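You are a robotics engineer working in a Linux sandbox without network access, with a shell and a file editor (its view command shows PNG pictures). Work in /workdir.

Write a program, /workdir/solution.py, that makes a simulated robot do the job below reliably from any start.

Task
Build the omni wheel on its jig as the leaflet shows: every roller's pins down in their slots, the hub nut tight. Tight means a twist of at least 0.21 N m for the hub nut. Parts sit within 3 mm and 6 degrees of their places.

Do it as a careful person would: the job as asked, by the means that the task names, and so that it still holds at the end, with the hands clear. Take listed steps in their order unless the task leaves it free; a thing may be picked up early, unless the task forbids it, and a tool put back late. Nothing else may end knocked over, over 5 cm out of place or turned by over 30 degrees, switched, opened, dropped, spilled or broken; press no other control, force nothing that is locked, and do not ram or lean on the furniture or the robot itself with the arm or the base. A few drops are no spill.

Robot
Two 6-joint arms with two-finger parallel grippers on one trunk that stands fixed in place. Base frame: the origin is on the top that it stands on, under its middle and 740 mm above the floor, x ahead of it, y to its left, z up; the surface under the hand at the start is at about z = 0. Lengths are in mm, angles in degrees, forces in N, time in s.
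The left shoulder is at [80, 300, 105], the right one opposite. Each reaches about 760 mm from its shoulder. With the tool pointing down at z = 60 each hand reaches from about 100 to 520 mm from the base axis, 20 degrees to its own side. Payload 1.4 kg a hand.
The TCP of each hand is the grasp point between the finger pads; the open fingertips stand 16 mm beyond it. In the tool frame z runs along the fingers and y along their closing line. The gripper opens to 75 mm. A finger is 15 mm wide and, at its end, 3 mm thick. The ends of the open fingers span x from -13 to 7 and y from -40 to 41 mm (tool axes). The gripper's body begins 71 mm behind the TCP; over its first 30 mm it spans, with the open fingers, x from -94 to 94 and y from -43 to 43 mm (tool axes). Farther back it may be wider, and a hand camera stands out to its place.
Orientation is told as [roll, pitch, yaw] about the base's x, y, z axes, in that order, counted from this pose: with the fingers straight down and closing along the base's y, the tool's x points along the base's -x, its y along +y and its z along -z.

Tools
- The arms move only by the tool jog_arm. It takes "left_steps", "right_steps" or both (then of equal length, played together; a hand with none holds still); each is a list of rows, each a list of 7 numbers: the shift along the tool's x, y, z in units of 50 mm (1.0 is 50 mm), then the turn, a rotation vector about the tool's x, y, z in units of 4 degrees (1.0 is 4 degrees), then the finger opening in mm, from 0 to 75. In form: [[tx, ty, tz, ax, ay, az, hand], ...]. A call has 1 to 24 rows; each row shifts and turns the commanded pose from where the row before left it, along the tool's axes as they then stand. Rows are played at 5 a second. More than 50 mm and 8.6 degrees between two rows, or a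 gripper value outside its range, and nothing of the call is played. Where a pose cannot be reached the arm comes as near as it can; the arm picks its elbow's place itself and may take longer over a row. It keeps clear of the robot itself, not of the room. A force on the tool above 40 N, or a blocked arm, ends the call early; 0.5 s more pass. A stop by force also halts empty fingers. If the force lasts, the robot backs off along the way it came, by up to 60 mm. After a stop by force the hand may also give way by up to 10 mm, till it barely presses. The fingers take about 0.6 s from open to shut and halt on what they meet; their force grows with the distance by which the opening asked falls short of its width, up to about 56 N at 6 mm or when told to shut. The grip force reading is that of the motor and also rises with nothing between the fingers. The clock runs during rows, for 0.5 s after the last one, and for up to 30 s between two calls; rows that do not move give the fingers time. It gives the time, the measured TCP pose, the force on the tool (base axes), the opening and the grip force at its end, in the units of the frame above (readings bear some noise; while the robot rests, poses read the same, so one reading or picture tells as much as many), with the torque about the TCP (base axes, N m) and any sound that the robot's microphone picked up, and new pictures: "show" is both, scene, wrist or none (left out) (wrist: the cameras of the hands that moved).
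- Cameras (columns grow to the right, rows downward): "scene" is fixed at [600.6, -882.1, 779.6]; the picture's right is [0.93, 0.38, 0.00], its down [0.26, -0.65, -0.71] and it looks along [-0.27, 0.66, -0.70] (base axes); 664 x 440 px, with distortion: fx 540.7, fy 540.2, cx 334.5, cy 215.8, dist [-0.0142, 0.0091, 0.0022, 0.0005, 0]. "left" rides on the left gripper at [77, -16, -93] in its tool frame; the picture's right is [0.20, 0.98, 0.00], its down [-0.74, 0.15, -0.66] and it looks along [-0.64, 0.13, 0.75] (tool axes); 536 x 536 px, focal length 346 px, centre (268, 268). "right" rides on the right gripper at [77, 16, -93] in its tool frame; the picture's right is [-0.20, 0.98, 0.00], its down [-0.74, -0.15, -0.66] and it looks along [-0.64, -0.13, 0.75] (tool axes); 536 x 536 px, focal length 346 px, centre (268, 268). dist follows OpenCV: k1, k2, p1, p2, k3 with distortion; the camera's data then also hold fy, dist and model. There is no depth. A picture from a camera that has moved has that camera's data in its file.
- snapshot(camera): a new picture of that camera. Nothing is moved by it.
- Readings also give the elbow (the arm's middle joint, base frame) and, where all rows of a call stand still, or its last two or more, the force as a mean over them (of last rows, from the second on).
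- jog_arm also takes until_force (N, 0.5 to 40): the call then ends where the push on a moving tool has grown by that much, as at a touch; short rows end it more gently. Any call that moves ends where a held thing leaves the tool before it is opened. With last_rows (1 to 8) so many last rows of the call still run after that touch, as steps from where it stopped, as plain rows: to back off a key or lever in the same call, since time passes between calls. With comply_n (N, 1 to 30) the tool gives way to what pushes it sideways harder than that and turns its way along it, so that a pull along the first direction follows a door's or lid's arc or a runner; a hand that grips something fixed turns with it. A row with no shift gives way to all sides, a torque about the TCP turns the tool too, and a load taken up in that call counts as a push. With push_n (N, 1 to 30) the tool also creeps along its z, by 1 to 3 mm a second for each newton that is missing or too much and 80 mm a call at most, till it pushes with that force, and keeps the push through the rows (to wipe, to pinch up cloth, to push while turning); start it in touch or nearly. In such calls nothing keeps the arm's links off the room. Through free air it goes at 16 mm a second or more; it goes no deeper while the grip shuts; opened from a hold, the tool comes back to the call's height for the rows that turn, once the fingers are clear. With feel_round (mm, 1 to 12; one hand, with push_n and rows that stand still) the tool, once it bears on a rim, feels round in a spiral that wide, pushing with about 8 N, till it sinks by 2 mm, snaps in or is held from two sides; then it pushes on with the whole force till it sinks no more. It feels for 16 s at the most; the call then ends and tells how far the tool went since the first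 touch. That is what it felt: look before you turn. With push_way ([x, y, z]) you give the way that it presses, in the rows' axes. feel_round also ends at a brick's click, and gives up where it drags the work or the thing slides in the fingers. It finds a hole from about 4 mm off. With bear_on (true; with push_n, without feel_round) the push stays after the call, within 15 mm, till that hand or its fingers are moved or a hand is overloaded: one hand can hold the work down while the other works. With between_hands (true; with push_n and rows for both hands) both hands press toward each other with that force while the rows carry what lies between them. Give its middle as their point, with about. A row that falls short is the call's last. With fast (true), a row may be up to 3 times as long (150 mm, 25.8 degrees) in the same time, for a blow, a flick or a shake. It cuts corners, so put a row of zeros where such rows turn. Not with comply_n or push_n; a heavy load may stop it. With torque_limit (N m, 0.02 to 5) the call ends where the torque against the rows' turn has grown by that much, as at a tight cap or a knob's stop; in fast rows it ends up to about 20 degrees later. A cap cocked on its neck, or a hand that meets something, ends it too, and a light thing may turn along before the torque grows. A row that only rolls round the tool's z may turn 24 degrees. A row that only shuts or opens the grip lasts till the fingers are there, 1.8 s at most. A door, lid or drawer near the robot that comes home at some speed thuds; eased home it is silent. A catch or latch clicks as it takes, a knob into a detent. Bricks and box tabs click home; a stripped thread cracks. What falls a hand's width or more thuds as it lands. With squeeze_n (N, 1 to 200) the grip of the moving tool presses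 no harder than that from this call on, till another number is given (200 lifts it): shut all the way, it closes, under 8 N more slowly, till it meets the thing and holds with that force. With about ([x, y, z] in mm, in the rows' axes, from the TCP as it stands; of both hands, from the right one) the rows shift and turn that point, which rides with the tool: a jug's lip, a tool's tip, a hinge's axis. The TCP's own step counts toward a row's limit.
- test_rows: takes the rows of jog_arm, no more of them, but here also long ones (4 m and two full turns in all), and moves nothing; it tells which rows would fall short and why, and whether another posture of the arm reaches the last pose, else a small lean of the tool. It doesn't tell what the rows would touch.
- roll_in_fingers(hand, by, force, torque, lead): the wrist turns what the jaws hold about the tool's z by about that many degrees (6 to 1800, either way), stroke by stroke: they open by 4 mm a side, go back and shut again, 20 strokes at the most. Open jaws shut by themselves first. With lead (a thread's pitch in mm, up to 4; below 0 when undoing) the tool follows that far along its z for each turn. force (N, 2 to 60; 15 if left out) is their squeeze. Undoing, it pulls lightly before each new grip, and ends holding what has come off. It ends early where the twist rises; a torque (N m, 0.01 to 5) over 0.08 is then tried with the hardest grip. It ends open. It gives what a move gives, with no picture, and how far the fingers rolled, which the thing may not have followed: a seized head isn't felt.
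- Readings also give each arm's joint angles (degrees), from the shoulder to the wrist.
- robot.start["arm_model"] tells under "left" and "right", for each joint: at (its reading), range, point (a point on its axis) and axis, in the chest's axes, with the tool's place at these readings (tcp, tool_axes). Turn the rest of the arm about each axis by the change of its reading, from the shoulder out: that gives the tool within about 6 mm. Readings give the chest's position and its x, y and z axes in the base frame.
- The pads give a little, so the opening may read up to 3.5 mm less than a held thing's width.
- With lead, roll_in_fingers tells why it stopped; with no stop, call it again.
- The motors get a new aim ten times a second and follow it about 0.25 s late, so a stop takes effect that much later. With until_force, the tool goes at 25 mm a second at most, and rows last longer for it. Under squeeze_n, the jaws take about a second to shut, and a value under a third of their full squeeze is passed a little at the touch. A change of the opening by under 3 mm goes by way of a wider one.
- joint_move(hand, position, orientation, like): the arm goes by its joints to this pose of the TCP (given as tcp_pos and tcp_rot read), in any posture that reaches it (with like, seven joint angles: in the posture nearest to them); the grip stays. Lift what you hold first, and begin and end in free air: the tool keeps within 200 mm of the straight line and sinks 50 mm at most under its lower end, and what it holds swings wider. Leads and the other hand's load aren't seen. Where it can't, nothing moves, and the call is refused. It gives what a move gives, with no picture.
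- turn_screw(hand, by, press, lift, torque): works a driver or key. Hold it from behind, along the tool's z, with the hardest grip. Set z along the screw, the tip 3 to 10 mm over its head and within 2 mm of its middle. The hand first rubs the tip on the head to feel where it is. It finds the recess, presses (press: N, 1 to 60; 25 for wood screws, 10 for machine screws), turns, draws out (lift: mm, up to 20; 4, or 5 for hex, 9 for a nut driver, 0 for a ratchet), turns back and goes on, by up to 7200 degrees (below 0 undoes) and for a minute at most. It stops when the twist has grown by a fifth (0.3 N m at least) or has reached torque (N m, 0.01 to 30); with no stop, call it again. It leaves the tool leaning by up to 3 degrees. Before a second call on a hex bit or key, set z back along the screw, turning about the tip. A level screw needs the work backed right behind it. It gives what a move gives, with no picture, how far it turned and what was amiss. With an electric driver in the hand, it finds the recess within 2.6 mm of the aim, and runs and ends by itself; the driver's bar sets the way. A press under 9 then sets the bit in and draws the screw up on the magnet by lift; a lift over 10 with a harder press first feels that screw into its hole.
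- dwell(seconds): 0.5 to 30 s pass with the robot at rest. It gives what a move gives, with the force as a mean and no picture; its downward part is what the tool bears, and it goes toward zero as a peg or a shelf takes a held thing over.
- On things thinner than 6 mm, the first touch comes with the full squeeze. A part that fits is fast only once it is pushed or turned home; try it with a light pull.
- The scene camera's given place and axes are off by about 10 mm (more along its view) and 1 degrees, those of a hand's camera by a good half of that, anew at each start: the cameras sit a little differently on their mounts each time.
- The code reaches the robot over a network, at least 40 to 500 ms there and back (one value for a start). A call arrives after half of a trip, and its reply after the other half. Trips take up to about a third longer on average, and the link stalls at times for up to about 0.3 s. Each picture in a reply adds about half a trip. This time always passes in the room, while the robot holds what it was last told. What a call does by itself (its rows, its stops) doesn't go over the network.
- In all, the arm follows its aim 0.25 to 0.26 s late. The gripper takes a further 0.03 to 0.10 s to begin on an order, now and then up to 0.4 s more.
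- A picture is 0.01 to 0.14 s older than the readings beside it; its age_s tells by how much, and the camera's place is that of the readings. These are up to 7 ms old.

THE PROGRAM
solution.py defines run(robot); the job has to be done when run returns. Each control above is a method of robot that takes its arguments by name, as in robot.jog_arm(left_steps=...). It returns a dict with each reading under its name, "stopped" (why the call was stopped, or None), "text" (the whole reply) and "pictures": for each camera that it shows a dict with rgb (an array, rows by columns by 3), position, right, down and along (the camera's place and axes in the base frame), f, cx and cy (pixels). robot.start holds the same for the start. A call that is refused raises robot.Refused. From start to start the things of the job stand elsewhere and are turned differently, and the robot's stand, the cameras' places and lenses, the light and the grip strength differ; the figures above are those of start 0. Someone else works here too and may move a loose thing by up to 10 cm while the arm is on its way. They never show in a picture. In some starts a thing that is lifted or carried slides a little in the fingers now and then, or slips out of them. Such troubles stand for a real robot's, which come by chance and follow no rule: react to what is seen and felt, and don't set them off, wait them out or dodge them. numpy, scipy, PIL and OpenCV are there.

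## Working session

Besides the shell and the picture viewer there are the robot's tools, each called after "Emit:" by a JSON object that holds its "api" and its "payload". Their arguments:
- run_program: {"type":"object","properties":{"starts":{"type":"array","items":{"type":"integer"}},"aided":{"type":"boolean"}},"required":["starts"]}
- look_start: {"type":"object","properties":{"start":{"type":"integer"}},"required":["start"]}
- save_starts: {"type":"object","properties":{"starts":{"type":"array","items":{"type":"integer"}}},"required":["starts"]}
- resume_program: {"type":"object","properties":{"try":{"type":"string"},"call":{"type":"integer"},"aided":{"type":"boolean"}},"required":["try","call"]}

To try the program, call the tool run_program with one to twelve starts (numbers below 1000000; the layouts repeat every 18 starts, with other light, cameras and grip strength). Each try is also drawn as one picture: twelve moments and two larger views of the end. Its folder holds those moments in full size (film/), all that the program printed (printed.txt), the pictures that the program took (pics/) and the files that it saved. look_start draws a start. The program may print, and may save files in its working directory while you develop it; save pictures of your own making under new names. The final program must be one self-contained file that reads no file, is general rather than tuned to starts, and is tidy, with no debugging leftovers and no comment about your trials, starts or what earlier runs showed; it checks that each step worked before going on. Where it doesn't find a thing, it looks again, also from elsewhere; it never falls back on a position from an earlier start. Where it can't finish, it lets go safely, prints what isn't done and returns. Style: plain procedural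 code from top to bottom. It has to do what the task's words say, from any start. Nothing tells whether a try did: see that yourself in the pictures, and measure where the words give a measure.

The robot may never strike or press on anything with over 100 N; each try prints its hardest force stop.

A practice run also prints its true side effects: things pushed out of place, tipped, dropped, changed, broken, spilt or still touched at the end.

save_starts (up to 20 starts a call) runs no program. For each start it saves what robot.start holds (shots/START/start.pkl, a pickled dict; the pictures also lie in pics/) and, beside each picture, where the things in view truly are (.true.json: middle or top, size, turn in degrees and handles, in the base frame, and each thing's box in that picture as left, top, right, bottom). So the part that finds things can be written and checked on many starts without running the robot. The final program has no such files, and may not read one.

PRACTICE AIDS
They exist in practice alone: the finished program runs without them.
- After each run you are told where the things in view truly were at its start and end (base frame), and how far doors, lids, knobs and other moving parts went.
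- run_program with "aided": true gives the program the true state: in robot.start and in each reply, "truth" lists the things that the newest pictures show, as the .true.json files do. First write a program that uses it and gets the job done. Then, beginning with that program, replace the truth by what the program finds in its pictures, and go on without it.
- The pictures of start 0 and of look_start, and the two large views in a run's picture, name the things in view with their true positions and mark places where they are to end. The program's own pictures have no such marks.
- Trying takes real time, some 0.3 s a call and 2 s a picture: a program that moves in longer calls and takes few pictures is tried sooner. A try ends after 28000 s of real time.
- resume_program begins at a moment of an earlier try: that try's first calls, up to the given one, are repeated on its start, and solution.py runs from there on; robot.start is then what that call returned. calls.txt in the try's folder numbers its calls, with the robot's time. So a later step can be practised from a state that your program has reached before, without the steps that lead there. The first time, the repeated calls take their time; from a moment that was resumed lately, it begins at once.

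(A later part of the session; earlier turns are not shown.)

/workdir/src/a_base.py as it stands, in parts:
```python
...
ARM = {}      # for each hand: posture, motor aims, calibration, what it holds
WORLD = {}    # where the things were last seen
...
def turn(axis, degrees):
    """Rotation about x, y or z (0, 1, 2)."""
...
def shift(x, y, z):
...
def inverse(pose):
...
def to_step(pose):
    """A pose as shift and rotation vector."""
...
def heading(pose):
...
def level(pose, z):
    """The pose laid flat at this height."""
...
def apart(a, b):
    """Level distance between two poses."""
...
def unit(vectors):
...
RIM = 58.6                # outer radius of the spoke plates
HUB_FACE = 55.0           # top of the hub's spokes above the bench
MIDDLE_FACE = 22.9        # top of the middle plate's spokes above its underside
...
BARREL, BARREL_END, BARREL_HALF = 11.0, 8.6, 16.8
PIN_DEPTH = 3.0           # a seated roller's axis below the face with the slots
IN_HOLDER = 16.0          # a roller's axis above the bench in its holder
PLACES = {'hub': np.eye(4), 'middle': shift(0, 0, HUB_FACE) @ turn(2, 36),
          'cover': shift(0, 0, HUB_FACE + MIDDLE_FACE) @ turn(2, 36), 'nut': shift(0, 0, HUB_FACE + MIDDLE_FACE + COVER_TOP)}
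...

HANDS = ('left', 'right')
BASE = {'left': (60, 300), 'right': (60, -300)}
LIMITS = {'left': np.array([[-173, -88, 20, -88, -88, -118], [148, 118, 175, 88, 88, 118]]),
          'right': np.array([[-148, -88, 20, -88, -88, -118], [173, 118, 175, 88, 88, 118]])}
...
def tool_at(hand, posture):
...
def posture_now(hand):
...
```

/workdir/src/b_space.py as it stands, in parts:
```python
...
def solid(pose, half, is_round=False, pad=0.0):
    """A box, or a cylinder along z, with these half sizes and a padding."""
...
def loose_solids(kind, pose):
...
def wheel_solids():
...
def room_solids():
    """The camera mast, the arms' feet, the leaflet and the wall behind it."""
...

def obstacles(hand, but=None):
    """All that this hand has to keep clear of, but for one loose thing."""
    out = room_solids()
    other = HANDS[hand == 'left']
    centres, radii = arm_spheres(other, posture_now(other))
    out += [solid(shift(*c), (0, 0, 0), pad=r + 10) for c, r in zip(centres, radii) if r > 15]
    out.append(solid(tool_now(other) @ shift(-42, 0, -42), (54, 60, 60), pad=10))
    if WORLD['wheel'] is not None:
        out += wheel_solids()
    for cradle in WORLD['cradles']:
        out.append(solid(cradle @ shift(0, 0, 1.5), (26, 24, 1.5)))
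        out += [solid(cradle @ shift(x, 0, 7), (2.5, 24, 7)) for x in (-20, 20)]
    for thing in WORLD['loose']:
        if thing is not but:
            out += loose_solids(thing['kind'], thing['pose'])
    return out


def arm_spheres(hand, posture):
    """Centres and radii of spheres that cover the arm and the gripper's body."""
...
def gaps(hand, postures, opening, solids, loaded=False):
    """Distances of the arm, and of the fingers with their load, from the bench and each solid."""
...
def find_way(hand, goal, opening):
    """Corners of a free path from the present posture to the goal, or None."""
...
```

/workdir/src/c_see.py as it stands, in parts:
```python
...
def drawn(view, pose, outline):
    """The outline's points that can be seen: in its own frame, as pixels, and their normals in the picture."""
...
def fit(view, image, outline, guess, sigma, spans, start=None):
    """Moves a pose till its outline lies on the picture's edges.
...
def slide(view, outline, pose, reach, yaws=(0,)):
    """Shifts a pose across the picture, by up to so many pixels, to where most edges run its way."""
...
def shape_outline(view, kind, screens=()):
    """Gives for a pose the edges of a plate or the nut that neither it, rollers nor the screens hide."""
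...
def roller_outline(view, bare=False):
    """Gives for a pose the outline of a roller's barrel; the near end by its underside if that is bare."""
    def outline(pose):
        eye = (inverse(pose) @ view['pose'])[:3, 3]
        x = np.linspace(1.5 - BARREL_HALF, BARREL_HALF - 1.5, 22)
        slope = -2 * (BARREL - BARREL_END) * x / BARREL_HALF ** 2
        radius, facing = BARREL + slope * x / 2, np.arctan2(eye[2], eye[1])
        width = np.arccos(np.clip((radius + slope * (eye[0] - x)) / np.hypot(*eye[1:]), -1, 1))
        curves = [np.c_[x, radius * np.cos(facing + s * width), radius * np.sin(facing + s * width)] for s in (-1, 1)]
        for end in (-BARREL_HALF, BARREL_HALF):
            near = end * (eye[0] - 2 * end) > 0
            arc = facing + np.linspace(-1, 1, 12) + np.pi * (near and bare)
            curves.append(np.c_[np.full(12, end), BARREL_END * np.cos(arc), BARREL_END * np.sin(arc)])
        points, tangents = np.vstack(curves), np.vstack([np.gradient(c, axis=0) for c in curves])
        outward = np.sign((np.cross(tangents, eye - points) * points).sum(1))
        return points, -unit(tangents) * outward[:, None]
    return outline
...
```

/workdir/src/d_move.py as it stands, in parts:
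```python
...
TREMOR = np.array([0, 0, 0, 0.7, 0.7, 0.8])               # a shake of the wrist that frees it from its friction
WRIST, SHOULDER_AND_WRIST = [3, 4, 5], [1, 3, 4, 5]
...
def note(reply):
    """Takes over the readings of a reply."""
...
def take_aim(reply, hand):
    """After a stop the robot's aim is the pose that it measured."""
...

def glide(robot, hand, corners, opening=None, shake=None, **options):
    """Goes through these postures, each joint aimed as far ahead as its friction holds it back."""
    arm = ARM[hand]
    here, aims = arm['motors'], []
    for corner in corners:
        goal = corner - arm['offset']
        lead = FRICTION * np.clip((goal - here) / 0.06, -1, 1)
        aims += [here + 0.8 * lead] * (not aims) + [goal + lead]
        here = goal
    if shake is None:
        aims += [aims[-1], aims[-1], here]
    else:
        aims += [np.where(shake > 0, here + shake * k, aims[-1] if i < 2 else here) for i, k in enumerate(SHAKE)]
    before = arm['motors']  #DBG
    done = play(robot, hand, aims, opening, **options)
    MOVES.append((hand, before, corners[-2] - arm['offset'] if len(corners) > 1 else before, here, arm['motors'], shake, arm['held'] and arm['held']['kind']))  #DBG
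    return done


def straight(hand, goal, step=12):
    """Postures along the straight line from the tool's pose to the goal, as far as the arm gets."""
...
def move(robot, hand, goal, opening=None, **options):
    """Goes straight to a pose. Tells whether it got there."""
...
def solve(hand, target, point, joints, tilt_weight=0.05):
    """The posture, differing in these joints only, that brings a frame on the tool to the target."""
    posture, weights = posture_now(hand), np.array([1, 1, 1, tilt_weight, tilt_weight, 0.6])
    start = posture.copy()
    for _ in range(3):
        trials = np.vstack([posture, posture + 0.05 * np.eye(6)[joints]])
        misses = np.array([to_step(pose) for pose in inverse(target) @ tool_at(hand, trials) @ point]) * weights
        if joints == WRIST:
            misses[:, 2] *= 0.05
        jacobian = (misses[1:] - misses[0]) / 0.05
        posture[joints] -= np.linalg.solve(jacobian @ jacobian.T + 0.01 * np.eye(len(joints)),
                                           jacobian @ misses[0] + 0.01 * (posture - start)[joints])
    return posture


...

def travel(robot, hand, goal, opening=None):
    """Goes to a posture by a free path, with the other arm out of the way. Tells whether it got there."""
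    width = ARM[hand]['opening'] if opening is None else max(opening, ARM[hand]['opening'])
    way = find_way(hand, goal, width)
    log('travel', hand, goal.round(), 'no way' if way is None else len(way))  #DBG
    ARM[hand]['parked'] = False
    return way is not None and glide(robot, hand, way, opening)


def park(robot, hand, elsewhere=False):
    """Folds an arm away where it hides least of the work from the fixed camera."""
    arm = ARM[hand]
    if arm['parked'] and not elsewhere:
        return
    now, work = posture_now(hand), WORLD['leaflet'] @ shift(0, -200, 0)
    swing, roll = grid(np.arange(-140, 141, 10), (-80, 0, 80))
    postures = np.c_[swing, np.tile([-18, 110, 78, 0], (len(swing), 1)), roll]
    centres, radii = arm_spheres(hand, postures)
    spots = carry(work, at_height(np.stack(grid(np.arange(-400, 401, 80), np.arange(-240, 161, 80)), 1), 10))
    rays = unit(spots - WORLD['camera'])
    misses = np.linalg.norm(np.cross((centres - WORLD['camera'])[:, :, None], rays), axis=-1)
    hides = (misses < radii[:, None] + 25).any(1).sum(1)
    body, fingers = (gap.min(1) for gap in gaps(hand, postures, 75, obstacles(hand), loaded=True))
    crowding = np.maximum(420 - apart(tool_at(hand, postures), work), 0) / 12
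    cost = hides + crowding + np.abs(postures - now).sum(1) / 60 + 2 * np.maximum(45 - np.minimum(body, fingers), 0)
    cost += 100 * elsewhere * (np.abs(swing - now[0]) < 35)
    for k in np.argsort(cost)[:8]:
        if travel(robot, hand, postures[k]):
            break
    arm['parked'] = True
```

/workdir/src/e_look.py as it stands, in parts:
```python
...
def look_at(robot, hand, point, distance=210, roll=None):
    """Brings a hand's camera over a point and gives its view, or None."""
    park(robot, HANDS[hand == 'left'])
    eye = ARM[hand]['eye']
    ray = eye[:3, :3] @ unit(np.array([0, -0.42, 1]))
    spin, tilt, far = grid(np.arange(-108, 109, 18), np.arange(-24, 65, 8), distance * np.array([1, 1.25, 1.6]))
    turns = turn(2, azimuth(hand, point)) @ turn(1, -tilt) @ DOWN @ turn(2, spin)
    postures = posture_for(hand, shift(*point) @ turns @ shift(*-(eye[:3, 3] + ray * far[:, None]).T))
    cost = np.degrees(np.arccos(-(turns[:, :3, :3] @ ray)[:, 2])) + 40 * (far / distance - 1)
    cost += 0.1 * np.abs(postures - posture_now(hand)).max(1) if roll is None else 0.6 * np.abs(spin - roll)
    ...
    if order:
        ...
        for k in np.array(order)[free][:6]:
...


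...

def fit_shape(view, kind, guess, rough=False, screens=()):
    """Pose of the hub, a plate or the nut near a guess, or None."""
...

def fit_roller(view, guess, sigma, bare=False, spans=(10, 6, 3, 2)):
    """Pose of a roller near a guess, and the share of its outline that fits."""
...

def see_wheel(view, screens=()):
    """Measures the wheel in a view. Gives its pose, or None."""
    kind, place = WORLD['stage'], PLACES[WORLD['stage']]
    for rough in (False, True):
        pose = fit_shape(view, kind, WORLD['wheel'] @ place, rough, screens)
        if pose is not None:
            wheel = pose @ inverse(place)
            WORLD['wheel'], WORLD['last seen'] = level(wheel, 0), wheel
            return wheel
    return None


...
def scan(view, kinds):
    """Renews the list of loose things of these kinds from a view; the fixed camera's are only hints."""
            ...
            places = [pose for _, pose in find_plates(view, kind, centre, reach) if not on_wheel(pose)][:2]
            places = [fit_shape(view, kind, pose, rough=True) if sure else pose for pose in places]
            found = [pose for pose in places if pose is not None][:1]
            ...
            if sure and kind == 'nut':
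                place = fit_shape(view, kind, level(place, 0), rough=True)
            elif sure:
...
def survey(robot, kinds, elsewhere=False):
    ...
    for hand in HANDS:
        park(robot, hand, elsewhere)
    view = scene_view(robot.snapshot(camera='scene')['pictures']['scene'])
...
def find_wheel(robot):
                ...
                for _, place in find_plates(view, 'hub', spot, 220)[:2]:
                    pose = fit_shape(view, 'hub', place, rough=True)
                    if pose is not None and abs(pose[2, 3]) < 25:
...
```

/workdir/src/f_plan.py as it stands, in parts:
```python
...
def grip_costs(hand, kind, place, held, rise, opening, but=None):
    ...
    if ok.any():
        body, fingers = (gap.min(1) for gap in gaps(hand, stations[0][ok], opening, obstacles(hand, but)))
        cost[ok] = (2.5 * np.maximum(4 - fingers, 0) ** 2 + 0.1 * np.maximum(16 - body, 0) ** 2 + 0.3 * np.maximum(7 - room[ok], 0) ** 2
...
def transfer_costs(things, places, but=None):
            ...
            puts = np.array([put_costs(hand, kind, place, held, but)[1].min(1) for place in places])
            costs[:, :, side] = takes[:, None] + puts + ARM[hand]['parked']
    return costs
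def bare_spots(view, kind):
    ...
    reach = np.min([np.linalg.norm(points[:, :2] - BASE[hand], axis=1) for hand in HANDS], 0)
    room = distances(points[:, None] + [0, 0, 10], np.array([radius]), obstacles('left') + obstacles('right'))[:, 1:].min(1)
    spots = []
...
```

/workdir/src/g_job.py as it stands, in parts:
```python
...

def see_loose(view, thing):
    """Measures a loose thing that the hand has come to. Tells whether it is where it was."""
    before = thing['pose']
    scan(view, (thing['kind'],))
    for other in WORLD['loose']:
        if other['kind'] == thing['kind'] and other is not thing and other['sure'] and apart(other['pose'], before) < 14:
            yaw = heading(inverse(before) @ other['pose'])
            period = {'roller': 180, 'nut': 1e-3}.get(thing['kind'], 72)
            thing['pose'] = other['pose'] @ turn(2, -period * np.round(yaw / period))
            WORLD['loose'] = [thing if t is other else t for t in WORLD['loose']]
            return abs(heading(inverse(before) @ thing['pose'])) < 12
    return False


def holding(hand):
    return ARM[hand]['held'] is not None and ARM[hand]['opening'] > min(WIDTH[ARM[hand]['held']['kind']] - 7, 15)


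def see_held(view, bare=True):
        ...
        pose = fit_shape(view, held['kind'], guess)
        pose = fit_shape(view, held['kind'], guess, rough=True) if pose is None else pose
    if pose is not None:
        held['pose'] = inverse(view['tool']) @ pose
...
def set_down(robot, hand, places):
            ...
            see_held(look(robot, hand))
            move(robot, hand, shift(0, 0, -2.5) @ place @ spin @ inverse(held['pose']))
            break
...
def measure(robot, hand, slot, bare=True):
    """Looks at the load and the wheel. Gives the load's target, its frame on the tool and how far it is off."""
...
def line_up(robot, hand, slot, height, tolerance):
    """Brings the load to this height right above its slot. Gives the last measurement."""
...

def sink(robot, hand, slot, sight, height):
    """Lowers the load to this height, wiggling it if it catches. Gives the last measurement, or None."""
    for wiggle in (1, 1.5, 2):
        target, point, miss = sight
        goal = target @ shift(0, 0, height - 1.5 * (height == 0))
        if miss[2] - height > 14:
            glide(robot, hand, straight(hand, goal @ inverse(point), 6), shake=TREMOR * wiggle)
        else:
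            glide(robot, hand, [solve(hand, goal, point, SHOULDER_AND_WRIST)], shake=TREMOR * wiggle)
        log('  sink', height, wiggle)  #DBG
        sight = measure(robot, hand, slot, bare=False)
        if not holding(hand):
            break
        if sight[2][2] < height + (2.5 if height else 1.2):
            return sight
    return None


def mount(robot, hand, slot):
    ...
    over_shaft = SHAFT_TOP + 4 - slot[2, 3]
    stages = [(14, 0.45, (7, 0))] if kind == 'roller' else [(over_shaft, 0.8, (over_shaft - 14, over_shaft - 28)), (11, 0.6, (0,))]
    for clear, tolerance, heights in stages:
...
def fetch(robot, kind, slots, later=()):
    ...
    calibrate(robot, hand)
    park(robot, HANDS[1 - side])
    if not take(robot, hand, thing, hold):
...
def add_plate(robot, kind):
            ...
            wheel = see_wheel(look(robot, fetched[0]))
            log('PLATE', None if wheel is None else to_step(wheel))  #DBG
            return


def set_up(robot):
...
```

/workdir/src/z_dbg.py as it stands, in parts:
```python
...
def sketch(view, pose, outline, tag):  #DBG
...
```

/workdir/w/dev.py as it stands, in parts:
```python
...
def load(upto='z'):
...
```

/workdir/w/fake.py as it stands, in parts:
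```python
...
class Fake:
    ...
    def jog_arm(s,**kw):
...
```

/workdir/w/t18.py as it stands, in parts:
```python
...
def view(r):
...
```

View /workdir/w/a.png

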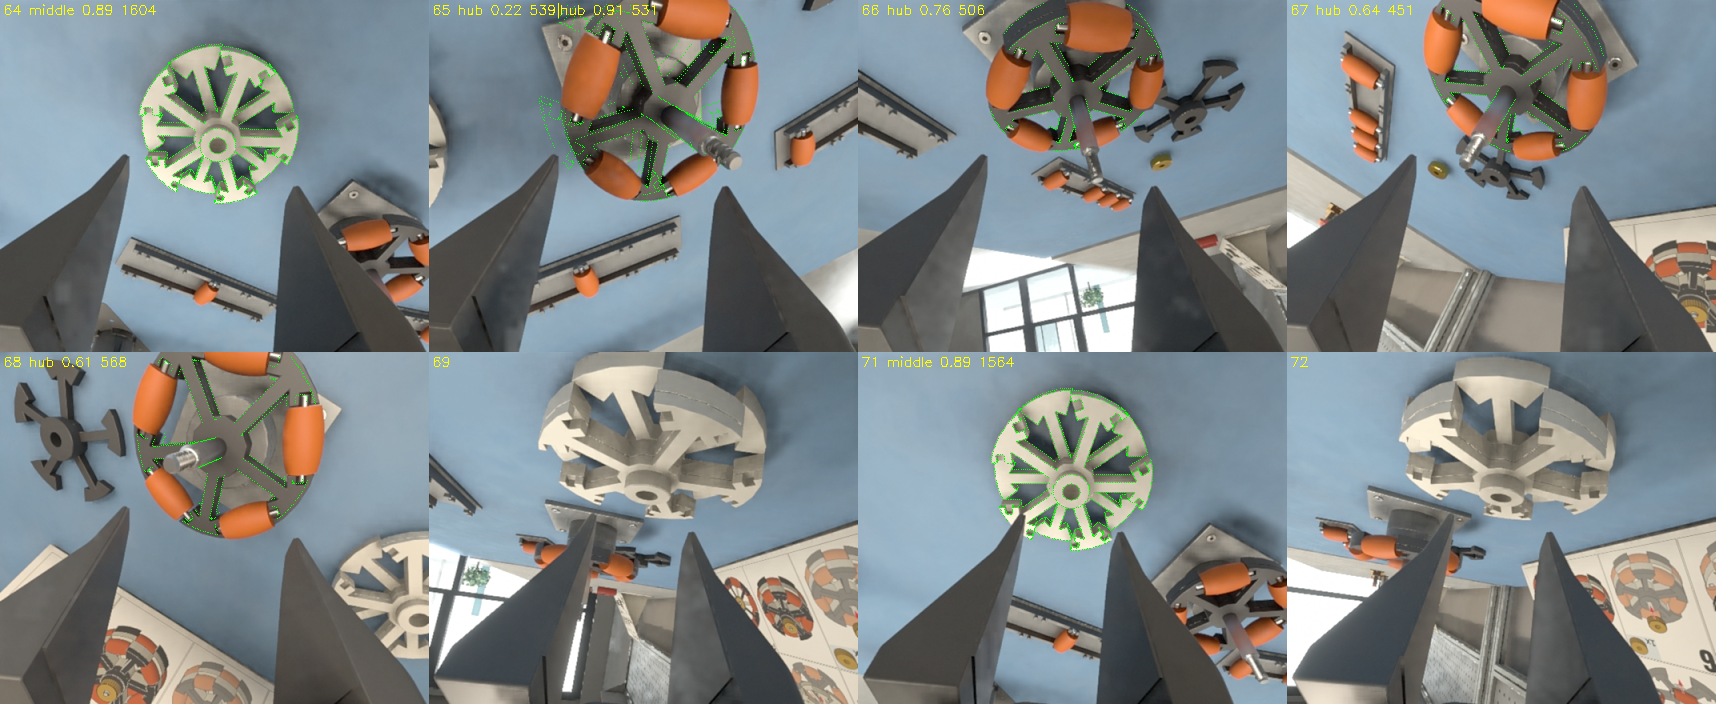

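```bash
cd /workdir/w; python3 - <<'E'
import pickle,numpy as np
np.set_printoptions(suppress=True,linewidth=200,precision=2,floatmode='fixed')
for r,h in (('008_start3','left'),('008_start0','right')):
  M,L,S=pickle.load(open(f'/workdir/runs/{r}/dbg.pkl','rb'))
  M=[m for m in M if m[0]==h];E=np.array([m[4]-m[3] for m in M]);print(r,len(M))
  for i in range(0,len(M),20): print(i,np.median(E[i:i+20],0),E[i:i+20].std(0))
E
grep -c STOP ../runs/008*/log.txt
```

```text
008_start3 272
0 [-0.04  0.02  0.17 -0.05  0.00 -0.06] [0.13 0.26 0.26 0.16 0.13 0.22]
20 [-0.03 -0.07  0.11 -0.08  0.01  0.04] [0.11 0.30 0.28 0.20 0.12 0.10]
40 [ 0.02 -0.28  0.18 -0.06 -0.08  0.00] [0.12 0.47 0.37 0.46 0.12 0.16]
60 [ 0.07 -0.46  0.70 -0.49 -0.04  0.07] [0.14 0.23 0.25 0.16 0.13 0.13]
80 [ 0.23 -0.48  1.07 -0.72  0.06  0.32] [0.24 0.73 1.75 1.39 0.19 0.29]
100 [ 0.16 -0.34  0.71 -0.69  0.08  0.14] [0.24 0.51 1.17 1.12 0.15 0.26]
120 [ 0.29 -0.44  0.57 -0.64  0.19  0.39] [0.25 0.62 0.82 1.70 0.15 0.32]
140 [ 0.18 -0.19  0.37 -0.46  0.21  0.22] [0.30 0.58 1.12 1.72 0.12 0.26]
160 [ 0.15 -0.19  1.01 -0.98  0.18  0.36] [0.22 0.42 0.66 1.60 0.11 0.23]
180 [ 0.11 -0.25  1.04 -0.84  0.08  0.22] [0.17 0.39 0.41 0.18 0.20 0.25]
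200 [ 0.09 -0.41  1.12 -0.71  0.06  0.36] [0.09 0.25 0.30 0.13 0.10 0.17]
220 [ 0.29 -0.15  0.99 -0.80  0.03  0.48] [0.16 0.21 0.33 0.16 0.12 0.18]
240 [ 0.20 -0.19  1.25 -0.90  0.06  0.39] [0.09 0.44 0.65 0.24 0.09 0.14]
260 [ 0.29 -0.40  1.20 -1.01  0.18  0.55] [0.22 0.40 0.47 0.29 0.13 0.22]
008_start0 171
0 [-0.03  0.06  0.15  0.01  0.01  0.13] [0.16 0.27 0.27 0.20 0.14 0.24]
20 [ 0.05  0.05  0.05 -0.04  0.04  0.13] [0.11 0.40 0.39 0.22 0.10 0.14]
40 [ 0.01  0.10  0.06 -0.03  0.10  0.15] [0.13 0.24 0.27 0.18 0.09 0.18]
60 [ 0.00  0.21 -0.12  0.12  0.03  0.26] [0.15 0.24 0.26 0.20 0.13 0.20]
80 [ 0.04  0.11 -0.01  0.15  0.11  0.16] [0.12 0.24 0.35 0.17 0.10 0.12]
100 [ 0.02  0.09 -0.14  0.22  0.19  0.13] [0.09 0.17 0.26 0.24 0.15 0.15]
120 [-0.02  0.28 -0.00 -0.01  0.10  0.02] [0.13 0.20 0.44 0.33 0.11 0.16]
140 [-0.05  0.66 -0.66  0.39  0.13  0.01] [0.40 0.76 1.41 0.77 0.16 0.40]
160 [-0.01  0.54 -0.00 -0.13  0.12  0.14] [0.05 0.18 0.19 0.20 0.06 0.10]
../runs/008_start0/log.txt:0
../runs/008_start1/log.txt:0
../runs/008_start11/log.txt:0
../runs/008_start3/log.txt:0
```

```bash
cd /workdir/w; python3 - <<'E'
import pickle,numpy as np
np.set_printoptions(suppress=True,linewidth=200,precision=1,floatmode='fixed')
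for r,h in (('008_start3','left'),):
  M,L,S=pickle.load(open(f'/workdir/runs/{r}/dbg.pkl','rb'))
  M=[m for m in M if m[0]==h]
  for i in range(40,66): m=M[i];print(i,m[3],'step',m[3]-m[1],'err',m[4]-m[3],m[6] or '','' if m[5] is None else 'shake')
E
```

```text
40 [-40.0   8.5 103.1  62.2   0.9  78.8] step [-11.0  14.0 -23.2   9.7   1.5  51.1] err [ 0.3 -0.6  1.0 -0.2 -0.0 -0.2] roller 
41 [-40.7   9.1 104.1  61.0  -0.1  78.6] step [-1.0  1.3  0.0 -1.0 -1.0  0.0] err [ 0.2 -0.2  0.1 -0.0  0.1 -0.1] roller 
42 [-40.5  10.5 104.2  60.7   0.0  78.7] step [ 0.0  1.5  0.0 -0.3 -0.0  0.1] err [ 0.1 -0.3  0.2  0.0 -0.1  0.0] roller shake
43 [-40.4  12.3 104.4  60.4   0.0  79.2] step [ 0.0  2.2  0.0 -0.4  0.1  0.5] err [-0.1 -1.5 -0.1  0.8 -0.1 -0.2] roller shake
44 [-40.5  12.9 104.3  60.5  -0.1  79.2] step [ 0.0  2.1  0.0 -0.6  0.0  0.2] err [-0.1 -1.6 -0.5  1.1 -0.2 -0.2] roller shake
45 [-40.6  13.3 103.8  61.0  -0.2  79.2] step [ 0.0  2.0  0.0 -0.6  0.1  0.1] err [-0.2 -1.4 -0.6  1.3 -0.1 -0.2] roller shake
46 [-39.3  11.0 102.7  63.2   2.2  81.0] step [ 1.5 -0.9 -0.5  1.0  2.5  2.1] err [-0.1 -0.6  0.4 -0.4 -0.0 -0.2] roller 
47 [-39.4  10.0 103.1  62.2   1.8  79.8] step [ 0.0 -0.5  0.0 -0.6 -0.4 -1.0] err [-0.2 -0.2 -0.0 -0.0 -0.1  0.1] roller shake
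48 [-39.6  11.3 103.1  62.0   1.6  79.8] step [ 0.0  1.6  0.0 -0.3  0.0 -0.1] err [-0.0 -0.4  0.1  0.0  0.1  0.1] roller shake
49 [-39.6  13.1 103.2  61.6   1.6  80.1] step [ 0.0  2.2  0.0 -0.3 -0.1  0.2] err [-0.1 -0.6 -0.3  0.5 -0.1 -0.3] roller shake
50 [-39.7  13.3 102.9  61.9   1.2  80.6] step [ 0.0  0.9  0.0 -0.3 -0.3  0.8] err [ 0.0 -0.2  0.1  0.1  0.2  0.1] roller shake
51 [-39.5  12.5  97.4  68.1   1.3  80.7] step [ 0.2 -0.7 -5.6  6.3 -0.0  0.2] err [ 0.0 -0.3  0.6 -0.2  0.1  0.0]  
52 [-1.9 21.4 90.2 62.6 -0.9 54.9] step [ 37.6   9.2  -7.8  -5.3  -2.3 -25.8] err [-0.1 -0.3  0.2 -0.2 -0.2  0.1]  
53 [  1.6  15.6 103.5  49.1   5.5  59.0] step [  3.6  -5.5  13.1 -13.3   6.6   4.0] err [-0.1 -0.2  0.2  0.1 -0.2 -0.1]  
54 [-1.9 23.1 98.6 52.5 -0.9 55.0] step [-3.4  7.6 -5.1  3.3 -6.2 -3.9] err [ 0.1 -0.2  0.1 -0.2  0.1  0.2]  
55 [-1.8 21.5 95.5 57.0 -0.7 55.2] step [ 0.0 -1.4 -3.3  4.6  0.0  0.0] err [ 0.1 -0.0  0.3 -0.3 -0.1  0.0] roller 
56 [-31.6  31.5  71.7  69.7  -2.9 -55.8] step [ -29.9   10.0  -24.1   13.0   -2.1 -111.0] err [ 0.0 -0.3  0.4 -0.1 -0.0  0.3] roller 
57 [-32.8  31.4  73.8  67.0  -4.0 -56.0] step [-1.2  0.2  1.7 -2.6 -1.1 -0.5] err [ 0.1  0.0  0.4 -0.3 -0.0  0.3] roller 
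58 [-32.7  31.1  74.2  66.7  -3.4 -55.7] step [ 0.0 -0.3  0.0 -0.0  0.6  0.0] err [ 0.1 -0.1  0.5 -0.3 -0.3 -0.1] roller shake
59 [-32.6  31.1  74.7  66.2  -3.4 -55.7] step [ 0.0  0.0  0.0 -0.2  0.3  0.1] err [ 0.1 -0.1  0.6 -0.3 -0.2  0.1] roller shake
60 [-32.5  30.4  75.3  65.6  -3.3 -55.5] step [ 0.0 -0.7  0.0 -0.3  0.3  0.1] err [-0.1 -0.5  0.8 -0.5 -0.2 -0.0] roller shake
61 [-32.6  29.9  76.1  64.9  -3.3 -55.4] step [ 0.0  0.0  0.0 -0.2  0.2  0.1] err [-0.1 -0.0  0.9 -0.6 -0.2  0.0] roller shake
62 [-32.7  29.3  76.9  64.2  -3.4 -55.6] step [ 0.0 -0.6  0.0 -0.2  0.1 -0.2] err [-0.0 -0.4  0.7 -0.3 -0.2 -0.1] roller shake
63 [-32.7  29.9  77.6  63.4  -3.4 -55.7] step [ 0.0  1.0  0.0 -0.5  0.2  0.0] err [ 0.1 -0.5  0.7 -0.3 -0.1  0.1] roller shake
64 [-32.6  30.7  78.3  62.4  -3.2 -55.6] step [ 0.0  1.3  0.0 -0.6  0.3  0.0] err [ 0.0 -0.7  0.7 -0.6  0.0  0.0] roller shake
65 [-32.8  29.3  73.9  67.8  -3.3 -55.8] step [-0.2 -0.8 -5.1  5.9 -0.0 -0.2] err [ 0.2 -0.5  0.9 -0.6  0.0  0.2]  
```

```bash
cd /workdir; cat src/a_base.py src/d_move.py > solution.py; cat >> solution.py <<'E'
MOVES=[]
def log(*a): print(*a)
def run(robot):
    np.set_printoptions(suppress=True,precision=2)
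    h='left'
    for x in HANDS: ARM[x]={'offset':np.zeros(6),'grip':75.,'held':None};take_aim(robot.start,x)
    note(robot.start)
    p=lambda r:np.array(r['left_tcp_pos'])
    r=robot.jog_arm(left_steps=[[0,0.2,0,0,0,0,75]]);print(p(r))
    for v,n in ((0.004,4),(0.006,3),(0.0004,12),(0.014,1)):
        a=p(r)
        for i in range(n): r=robot.jog_arm(left_steps=[[0,v,0,0,0,0,75]]*24)
        print(v,'expected',v*n*24*50,p(r)-a)
    take_aim(r,h);note(r);q=ARM[h]['aim'].copy()
    for i in range(8):
        for j in range(5): glide(robot,h,[q],shake=TREMOR)
        print(ARM[h]['motors']-q)
    q=q+[0,10,0,-10,0,50]
    for i in range(6):
        for j in range(2): glide(robot,h,[q+[-30,-10,10,0,10,-100],q])
        print(ARM[h]['motors']-q)
E
```

```text
(no output)
```

Emit:
{"api": "run_program", "payload": {"starts": [0]}}

```text
start 0: the program ran to its end; ended at 301 s after 83 calls; force stops 0; side effects: none; picture: runs/009_start0/film.png
truly, at the start (base frame, mm): middle spoke plate middle [311.0, -1.0, 16.0], turned 127.0 degrees; cover plate middle [575.0, -194.0, 10.0], turned -48.0 degrees; roller middle [183.0, -127.0, 16.0], turned -47.0 degrees; roller middle [215.0, -161.0, 16.0], turned -47.0 degrees; roller middle [246.0, -195.0, 16.0], turned -47.0 degrees; roller middle [277.0, -229.0, 16.0], turned -47.0 degrees; roller middle [308.0, -262.0, 16.0], turned -47.0 degrees; roller middle [463.0, -328.0, 16.0], turned -32.0 degrees; roller middle [502.0, -352.0, 16.0], turned -32.0 degrees; roller middle [541.0, -376.0, 16.0], turned -32.0 degrees; roller middle [580.0, -400.0, 16.0], turned -32.0 degrees; roller middle [619.0, -425.0, 16.0], turned -32.0 degrees; hub nut middle [614.0, -293.0, 8.0], turned 165.0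 degrees; wheel hub middle [416.0, -147.0, 72.0], turned -45.0 degrees; roller holder middle [541.0, -376.0, 9.0], turned -32.0 degrees; roller holder middle [246.0, -195.0, 9.0], turned -47.0 degrees
truly, at the end (base frame, mm): middle spoke plate middle [311.0, -1.0, 16.0], turned 127.0 degrees; cover plate middle [575.0, -194.0, 10.0], turned -48.0 degrees; roller middle [183.0, -127.0, 16.0], turned -47.0 degrees; roller middle [215.0, -161.0, 16.0], turned -47.0 degrees; roller middle [246.0, -195.0, 16.0], turned -47.0 degrees; roller middle [277.0, -229.0, 16.0], turned -47.0 degrees; roller middle [308.0, -262.0, 16.0], turned -47.0 degrees; roller middle [463.0, -328.0, 16.0], turned -32.0 degrees; roller middle [502.0, -352.0, 16.0], turned -32.0 degrees; roller middle [541.0, -376.0, 16.0], turned -32.0 degrees; roller middle [580.0, -400.0, 16.0], turned -32.0 degrees; roller middle [619.0, -425.0, 16.0], turned -32.0 degrees; hub nut middle [614.0, -293.0, 8.0], turned 165.0 degrees; wheel hub middle [416.0, -147.0, 72.0], turned -45.0 degrees; roller holder middle [541.0, -376.0, 9.0], turned -32.0 degrees; roller holder middle [246.0, -195.0, 9.0], turned -47.0 degrees
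[304.1 304.9 128.3]
0.004 expected 19.2 [-0.9 18.   0.1]
0.006 expected 21.6 [-1.1 22.7 -0.8]
0.0004 expected 5.760000000000001 [1.1 0.7 0.6]
0.014 expected 16.8 [-2.8  4.6  1.6]
[ 0.07  0.04 -0.23  0.8   0.09  0.47]
[ 0.17  0.04 -0.14  0.7   0.02  0.27]
[ 0.17 -0.06 -0.03  0.68  0.13  0.17]
[ 0.17 -0.05 -0.05  0.77  0.09  0.17]
[ 0.25 -0.05 -0.04  0.7   0.19  0.35]
[ 0.24 -0.08  0.06  0.59  0.1   0.17]
[ 0.27 -0.15  0.06  0.59  0.1   0.17]
[ 0.26 -0.17  0.25  0.31  0.21  0.27]
[ 2.28  1.12  0.29 -1.52  0.09  0.38]
[ 2.37  1.13  0.07 -1.19  0.4   0.28]
[ 2.08  1.02  0.17 -0.81  0.21 -0.25]
[ 2.47  1.31 -0.14 -0.9   0.11  0.38]
STOP stopped in row 24 (left hand): the arm was blocked; the commanded pose is now the measured one [] time: 279.7
left_tcp_pos: [350.3, 369.0, 71.4]
left_tcp_rot: [-2.4, -0.5, -40.3]
left_wrist_force: [0.2, 0.7, 0.9]
left_torque: [0.0, 0.03, -0.02]
left_opening: 74.8
left_finger_force: 0.0
left_joint angles: [-8.1, 14.3, 0.0, 100.6, 66.5, 88.1, -48.4]
left_elbow: [143.8, 315.1, 362.2]
right_tcp_pos: [396.5, -295.3, 124.5]
right_tcp_rot: [0.4, 1.1, 0.0]
right_wrist_force: [-0.6, -0.2, -0.8]
right_torque: [0.03, -0.02, 0.02]
right_opening: 74.8
right_finger_force: 0.0
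right_joint angles: [0.5, 25.5, 0.0, 73.6, 82.0, 89.6, 0.5]
right_elbow: [190.4, -299.4, 343.8]
left joints allow a turn about th
[-4.73 -1.58  0.95  2.89 -0.01 -0.53]
[-4.73 -1.65  1.06  2.3  -0.08 -0.33]
```

```bash
cd /workdir; cat runs/009_start0/printed.txt
```

```text
[304.1 304.9 128.3]
0.004 expected 19.2 [-0.9 18.   0.1]
0.006 expected 21.6 [-1.1 22.7 -0.8]
0.0004 expected 5.760000000000001 [1.1 0.7 0.6]
0.014 expected 16.8 [-2.8  4.6  1.6]
[ 0.07  0.04 -0.23  0.8   0.09  0.47]
[ 0.17  0.04 -0.14  0.7   0.02  0.27]
[ 0.17 -0.06 -0.03  0.68  0.13  0.17]
[ 0.17 -0.05 -0.05  0.77  0.09  0.17]
[ 0.25 -0.05 -0.04  0.7   0.19  0.35]
[ 0.24 -0.08  0.06  0.59  0.1   0.17]
[ 0.27 -0.15  0.06  0.59  0.1   0.17]
[ 0.26 -0.17  0.25  0.31  0.21  0.27]
[ 2.28  1.12  0.29 -1.52  0.09  0.38]
[ 2.37  1.13  0.07 -1.19  0.4   0.28]
[ 2.08  1.02  0.17 -0.81  0.21 -0.25]
[ 2.47  1.31 -0.14 -0.9   0.11  0.38]
STOP stopped in row 24 (left hand): the arm was blocked; the commanded pose is now the measured one [] time: 279.7
left_tcp_pos: [350.3, 369.0, 71.4]
left_tcp_rot: [-2.4, -0.5, -40.3]
left_wrist_force: [0.2, 0.7, 0.9]
left_torque: [0.0, 0.03, -0.02]
left_opening: 74.8
left_finger_force: 0.0
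left_joint angles: [-8.1, 14.3, 0.0, 100.6, 66.5, 88.1, -48.4]
left_elbow: [143.8, 315.1, 362.2]
right_tcp_pos: [396.5, -295.3, 124.5]
right_tcp_rot: [0.4, 1.1, 0.0]
right_wrist_force: [-0.6, -0.2, -0.8]
right_torque: [0.03, -0.02, 0.02]
right_opening: 74.8
right_finger_force: 0.0
right_joint angles: [0.5, 25.5, 0.0, 73.6, 82.0, 89.6, 0.5]
right_elbow: [190.4, -299.4, 343.8]
left joints allow a turn about th
[-4.73 -1.58  0.95  2.89 -0.01 -0.53]
[-4.73 -1.65  1.06  2.3  -0.08 -0.33]
```

```bash
cd /workdir; cat src/a_base.py src/d_move.py > solution.py; cat >> solution.py <<'E'
MOVES=[]
def log(*a): print(*a)
def run(robot):
    np.set_printoptions(suppress=True,precision=2)
    h='right'
    for x in HANDS: ARM[x]={'offset':np.zeros(6),'grip':75.,'held':None};take_aim(robot.start,x)
    note(robot.start)
    q=np.array([-10,5,90,75,0,0.]);glide(robot,h,[q]);print(ARM[h]['motors']-q)
    for i in range(6):
        for j in range(5): glide(robot,h,[q],shake=TREMOR*[1,1,1,1+.1*j,1+.13*j,1])
        print('shake',ARM[h]['motors']-q)
    for i in range(5):
        for j in range(2): glide(robot,h,[q+[-30+j,-10,10,0,10,-100],q])
        print('big',ARM[h]['motors']-q)
    p=lambda r:np.array(r['right_tcp_pos'])
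    r=robot.jog_arm(right_steps=[[0,-0.2,0,0,0,0,75]]);print(p(r))
    for v,n in ((0.004,2),(0.0004,12),(0.0014,6)):
        a=p(r)
        for i in range(n): r=robot.jog_arm(right_steps=[[0,-v,0,0,0,0,75]]*24)
        print(v,'expected',v*n*24*50,p(r)-a)
    print(r['text'])
E
```

```text
(no output)
```

Emit:
{"api": "run_program", "payload": {"starts": [1]}}

```text
start 1: the program ran to its end; ended at 284 s after 72 calls; force stops 0; side effects: none; picture: runs/010_start1/film.png
truly, at the start (base frame, mm): middle spoke plate middle [366.0, 158.0, 16.0], turned 132.0 degrees; cover plate middle [449.0, -333.0, 10.0], turned -2.0 degrees; roller middle [160.0, 67.0, 16.0], turned -93.0 degrees; roller middle [158.0, 21.0, 16.0], turned -93.0 degrees; roller middle [156.0, -25.0, 16.0], turned -93.0 degrees; roller middle [154.0, -71.0, 16.0], turned -93.0 degrees; roller middle [152.0, -117.0, 16.0], turned -93.0 degrees; roller middle [287.0, -324.0, 16.0], turned -86.0 degrees; roller middle [290.0, -370.0, 16.0], turned -86.0 degrees; roller middle [293.0, -416.0, 16.0], turned -86.0 degrees; roller middle [296.0, -462.0, 16.0], turned -86.0 degrees; roller middle [298.0, -507.0, 16.0], turned -86.0 degrees; hub nut middle [414.0, -501.0, 8.0], turned -162.0 degrees; wheel hub middle [340.0, -199.0, 72.0], turned -90.0 degrees; roller holder middle [293.0, -416.0, 9.0], turned -86.0 degrees; leaflet middle [621.0, -227.0, 133.0], turned -90.0 degrees
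truly, at the end (base frame, mm): middle spoke plate middle [366.0, 158.0, 16.0], turned 132.0 degrees; cover plate middle [449.0, -333.0, 10.0], turned -2.0 degrees; roller middle [160.0, 67.0, 16.0], turned -93.0 degrees; roller middle [158.0, 21.0, 16.0], turned -93.0 degrees; roller middle [156.0, -25.0, 16.0], turned -93.0 degrees; roller middle [154.0, -71.0, 16.0], turned -93.0 degrees; roller middle [152.0, -117.0, 16.0], turned -93.0 degrees; roller middle [287.0, -324.0, 16.0], turned -86.0 degrees; roller middle [290.0, -370.0, 16.0], turned -86.0 degrees; roller middle [293.0, -416.0, 16.0], turned -86.0 degrees; roller middle [296.0, -462.0, 16.0], turned -86.0 degrees; roller middle [298.0, -507.0, 16.0], turned -86.0 degrees; hub nut middle [414.0, -501.0, 8.0], turned -162.0 degrees; roller holder middle [293.0, -416.0, 9.0], turned -86.0 degrees; wheel hub middle [340.0, -199.0, 72.0], turned -90.0 degrees; leaflet middle [621.0, -227.0, 133.0], turned -90.0 degrees
[-0.09  0.49 -0.5   0.21  0.21  0.11]
shake [-0.   -0.   -0.21  0.18  0.09 -0.1 ]
shake [0.12 0.38 0.01 0.08 0.11 0.19]
shake [-0.1   0.68 -0.39  0.08 -0.11 -0.22]
shake [-0.19  0.08  0.11  0.   -0.09 -0.49]
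shake [-0.21  0.1  -0.23 -0.   -0.09 -0.31]
shake [-0.3   0.18 -0.19  0.08 -0.2  -0.6 ]
big [-0.18  1.1  -1.19  0.29  0.11 -0.48]
big [-0.39  0.52 -0.21  0.19 -0.09 -0.39]
big [-0.39  0.8  -0.13 -0.01 -0.   -0.69]
big [-0.31  0.52 -0.24  0.01 -0.13 -0.5 ]
big [-0.21  0.5  -0.1   0.1   0.1  -0.51]
[ 344.6 -360.8  160.3]
0.004 expected 9.6 [ -0.8 -11.1   1.9]
0.0004 expected 5.760000000000001 [ 1.  -1.1  0.8]
0.0014 expected 10.08 [ -3.  -11.9  -0.3]
time: 283.8
left_tcp_pos: [396.0, 295.5, 124.9]
left_tcp_rot: [-0.4, 0.5, 0.2]
left_wrist_force: [-0.2, 0.6, -0.1]
left_torque: [0.04, -0.04, 0.04]
left_opening: 75.0
left_finger_force: 0.0
left_joint angles: [0.5, 24.8, 0.0, 74.3, 81.4, 89.6, 0.7]
left_elbow: [193.7, 297.2, 344.7]
right_tcp_pos: [341.8, -384.9, 162.7]
right_tcp_rot: [-0.3, -9.9, -9.7]
right_wrist_force: [0.2, 0.6, -0.8]
right_torque: [-0.02, 0.01, -0.03]
right_opening: 75.1
right_finger_force: 0.1
right_joint angles: [-16.3, 5.8, 0.0, 88.9, 75.3, 89.1, -6.5]
right_elbow: [104.0, -313.1, 369.6]
right joints allow a turn about the tool's z of: [130.0, -110.0]
chest position: [-0.1, 0.0, 104.9]
chest axes: [[1.0, 0.0, 0.0], [0.0, 1.0, 0.0], [0.0, 0.0, 1.0]]
```

```bash
cd /workdir; cat > w/ed.py <<'E'
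def sub(f,*pairs):
    p='/workdir/src/'+f;s=open(p).read()
    for a,b in zip(pairs[::2],pairs[1::2]):
        assert s.count(a)==1,(f,s.count(a),a)
        s=s.replace(a,b)
    open(p,'w').write(s)
def func(f,name,text):
    import re
    p='/workdir/src/'+f;s=open(p).read();a=s.index('def '+name+'(');m=re.search(r'\n\n\n(?=\S)',s[a:]);b=a+m.end() if m else len(s)
    open(p,'w').write(s[:a]+(text.strip('\n')+('\n\n\n' if m else '\n') if text else '')+s[b:])
E
cd w; python3 - <<'E'
from ed import *
sub('a_base.py',"PIN_DEPTH = 3.0 ","PIN_DEPTH = 4.0 ")
sub('c_see.py',"return points, -unit(tangents) * outward[:, None]","return 0.99 * points, -unit(tangents) * outward[:, None]     # its shaded rim makes it look smaller")
func('b_space.py','obstacles','''
def arm_solids(hand, posture):
    centres, radii = arm_spheres(hand, posture)
    balls = [solid(shift(*c), (0, 0, 0), pad=r + 10) for c, r in zip(centres, radii) if r > 15]
    return balls + [solid(tool_at(hand, posture) @ shift(-42, 0, -42), (54, 60, 60), pad=10)]


def standing_solids(but=None):
    """All that stands on the bench, but for one loose thing."""
    out = room_solids() + (wheel_solids() if WORLD['wheel'] is not None else [])
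    for cradle in WORLD['cradles']:
        out.append(solid(cradle @ shift(0, 0, 1.5), (26, 24, 1.5)))
        out += [solid(cradle @ shift(x, 0, 7), (2.5, 24, 7)) for x in (-20, 20)]
    for thing in WORLD['loose']:
        if thing is not but:
            out += loose_solids(thing['kind'], thing['pose'])
    return out


def obstacles(hand):
    """All that this hand has to keep clear of."""
    return standing_solids() + arm_solids(OTHER[hand], posture_now(OTHER[hand]))
''')
sub('a_base.py',"HANDS = ('left', 'right')\n","HANDS = ('left', 'right')\nOTHER = {'left': 'right', 'right': 'left'}\n")
sub('f_plan.py',"obstacles(hand, but)","standing_solids(but)","obstacles('left') + obstacles('right')","standing_solids()",
    "+ ARM[hand]['parked']","+ ARM[hand]['parked'] + 2 * (not ARM[hand]['calibrated'])")
sub('d_move.py',"def glide(robot, hand, corners, opening=None, shake=None, **options):\n    \"\"\"Goes through these postures, each joint aimed as far ahead as its friction holds it back.\"\"\"",
'''def glide(robot, hand, corners, opening=None, shake=None, touch=False, **options):
    """Goes through these postures, each joint aimed as far ahead as its friction holds it back.

    Unless the move may end in touch, what it is off by corrects the aim, which wanders over many calls.
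    """''',
"    MOVES.append(","    if done and not touch:\n        arm['aim'] = arm['aim'] + 0.2 * np.clip(arm['motors'] - here, -0.8, 0.8)\n    MOVES.append(",
"shake, arm['held'] and arm['held']['kind']))","shake, touch))")
func('d_move.py','travel','''
def travel(robot, hand, goal, opening=None):
    """Goes to a posture by a free path, with the other arm out of the way. Tells whether it got there."""
    other, width = OTHER[hand], max(opening or 0, ARM[hand]['opening'])
    room = min(gap[0, 1:].min() for gap in gaps(hand, goal[None], width, arm_solids(other, posture_now(other)), loaded=True))
    way = find_way(hand, goal, width) if room > 35 else None
    if way is None:
        park(robot, other, [solid for q in np.linspace(posture_now(hand), goal, 4) for solid in arm_solids(hand, q)])
        way = find_way(hand, goal, width)
    log('travel', hand, goal.round(), 'no way' if way is None else len(way))  #DBG
    ARM[hand]['parked'] = False
    return way is not None and glide(robot, hand, way, opening)
''')
sub('d_move.py','def park(robot, hand, elsewhere=False):\n    """Folds an arm away where it hides least of the work from the fixed camera."""',
'def park(robot, hand, clear_of=(), elsewhere=False):\n    """Folds an arm away, clear of these solids, where it hides least of the work from the fixed camera."""',
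"if arm['parked'] and not elsewhere:","if arm['parked'] and not clear_of and not elsewhere:",
"75, obstacles(hand), loaded=True))","75, obstacles(hand) + list(clear_of), loaded=True))",
"""        if travel(robot, hand, postures[k]):
            break
""","""        way = find_way(hand, postures[k], arm['opening'])
        log('park', hand, postures[k], way is not None)  #DBG
        if way is not None and glide(robot, hand, way):
            break
""")
sub('e_look.py',"park(robot, HANDS[hand == 'left'])","park(robot, OTHER[hand])","park(robot, hand, elsewhere)","park(robot, hand, elsewhere=elsewhere)",
"fit_shape(view, kind, pose, rough=True) if sure","fit_shape(view, kind, pose) if sure","fit_shape(view, kind, level(place, 0), rough=True)","fit_shape(view, kind, level(place, 0))",
"fit_shape(view, 'hub', place, rough=True)","fit_shape(view, 'hub', place)")
func('e_look.py','fit_shape','''
def fit_shape(view, kind, guess, screens=()):
    """Pose of the hub, a plate or the nut near a guess, or None."""
    outline, best = shape_outline(view, kind, screens), (0.6, None)
    sigma = [10, 10, 10, 3, 3, 0.1 if kind == 'nut' else 6]
    for reach, yaws, spans in ((12, (0,), (4, 2, 2)), (36, (-4, 0, 4), (6, 4, 2, 2)), (60, (-8, -3, 3, 8), (8, 6, 4, 2, 2))):
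        start = slide(view, outline, guess, reach, (0,) if kind == 'nut' else yaws)
        pose, share = fit(view, view['tones'], outline, guess, sigma, spans, start)
        count = len(drawn(view, pose, outline)[0])
        if share > best[0] and count > (40 if kind == 'nut' else 120):
            best = share, pose, count
        if best[0] > 0.8:
            break
    sketch(view, pose if best[1] is None else best[1], outline, f'{kind} {share:.2f} {count} r{reach} ' + ('NONE' if best[1] is None else f'{best[0]:.2f}'))  #DBG
    return best[1]
'''.replace("best = share, pose, count","best = share, pose"))
func('e_look.py','see_wheel','''
def see_wheel(view, screens=()):
    """Measures the wheel in a view. Gives its pose, or None."""
    place = PLACES[WORLD['stage']]
    pose = fit_shape(view, WORLD['stage'], WORLD['wheel'] @ place, screens)
    if pose is None:
        return None
    WORLD['last seen'] = pose @ inverse(place)
    WORLD['wheel'] = level(WORLD['last seen'] @ shift(0, 0, JIG_TOP), 0)
    return WORLD['last seen']
''')
sub('a_base.py',"HUB_FACE = 55.0 ","JIG_TOP = 41.0\nHUB_FACE = 55.0 ")
func('g_job.py','see_loose','''
def see_loose(view, thing):
    """Measures a loose thing that the hand has come to. Tells whether it is about where it was."""
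    before = thing['pose']
    if thing['kind'] == 'roller':
        pose, share = fit_roller(view, before, [8, 8, 6, 0.1, 4, 10], spans=(20, 12, 8, 5, 3, 2))
        sketch(view, pose, roller_outline(view), f'r{share:.2f}')  #DBG
        pose = pose if share > 0.7 else None
    else:
        pose = fit_shape(view, thing['kind'], before)
    if pose is None:
        thing['sure'] = False
        scan(view, (thing['kind'],))
        return False
    thing['pose'] = pose
    return apart(pose, before) < 16 and abs(heading(inverse(before) @ pose)) < 12
''')
sub('g_job.py',"        pose = fit_shape(view, held['kind'], guess, rough=True) if pose is None else pose\n","",
"park(robot, HANDS[1 - side])","park(robot, OTHER[hand])",
"move(robot, hand, shift(0, 0, -2.5) @ place @ spin @ inverse(held['pose']))","move(robot, hand, shift(0, 0, -2.5) @ place @ spin @ inverse(held['pose']), touch=True)")
func('g_job.py','sink','''
def sink(robot, hand, slot, sight, height):
    """Lowers the load to this height. Gives the last measurement, or None if it caught on the way."""
    for wiggle in (1, 1.5, 2)[:2 if height else 3]:
        target, point, miss = sight
        goal = target @ shift(0, 0, height - wiggle + (height > 0))
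        way = straight(hand, goal @ inverse(point), 6) if miss[2] - height > 12 else [solve(hand, goal, point, SHOULDER_AND_WRIST)]
        if way:
            glide(robot, hand, way, shake=TREMOR * wiggle, touch=True)
        log('  sink', height, wiggle)  #DBG
        sight = measure(robot, hand, slot, bare=False)
        if not holding(hand):
            break
        if sight[2][2] < height + 2.2:
            return sight
    return None
''')
sub('g_job.py',"[(14, 0.45, (7, 0))]","[(15.5, 0.5, (7, 0))]",
"""        for _ in range(3):
            sight = line_up(robot, hand, slot, clear, tolerance)
            for height in heights:
                sight = sight and holding(hand) and sink(robot, hand, slot, sight, height)
""","""        for nudge in (0, 0.7, -0.7, 0, 1.3, -1.3):
            aimed = slot @ (shift(nudge, 0, 0) if kind == 'roller' else turn(2, nudge))
            log(' line up', clear, nudge)  #DBG
            sight = line_up(robot, hand, aimed, clear, tolerance)
            for height in heights:
                sight = sight and holding(hand) and sink(robot, hand, aimed if height else slot, sight, height)
""",
"""            log('PLATE', None if wheel is None else to_step(wheel))  #DBG
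            return
""","""            log('PLATE', None if wheel is None else to_step(wheel))  #DBG
            return
    raise RuntimeError(f'the {kind} plate is not on')
""")
E
cd ..; python3 w/build.py runs/008_start0/cp152.pkl; grep CHECK runs/008_start3/log.txt | head -8;  grep CHECK runs/008_start11/log.txt | head -8
```

```text
1551 lines
  29.8 c15 p6 CHECKPOINT roller00 cpu 6
  70.2 c43 p18 CHECKPOINT roller01 cpu 10
 106.8 c69 p29 CHECKPOINT roller02 cpu 13
 155.9 c105 p45 CHECKPOINT roller03 cpu 17
 198.5 c133 p57 CHECKPOINT roller04 cpu 19
 244.9 c165 p70 CHECKPOINT middle cpu 22
 255.4 c169 p72 CHECKPOINT middle cpu 23
 289.3 c181 p77 CHECKPOINT middle cpu 26
  39.4 c17 p6 CHECKPOINT roller00 cpu 6
  90.8 c46 p18 CHECKPOINT roller01 cpu 10
 133.3 c71 p29 CHECKPOINT roller02 cpu 12
 176.6 c96 p40 CHECKPOINT roller03 cpu 15
 219.6 c120 p49 CHECKPOINT roller04 cpu 18
 261.7 c145 p59 CHECKPOINT middle cpu 20
 295.3 c160 p66 CHECKPOINT middle cpu 22
 310.2 c168 p70 CHECKPOINT middle cpu 25
```

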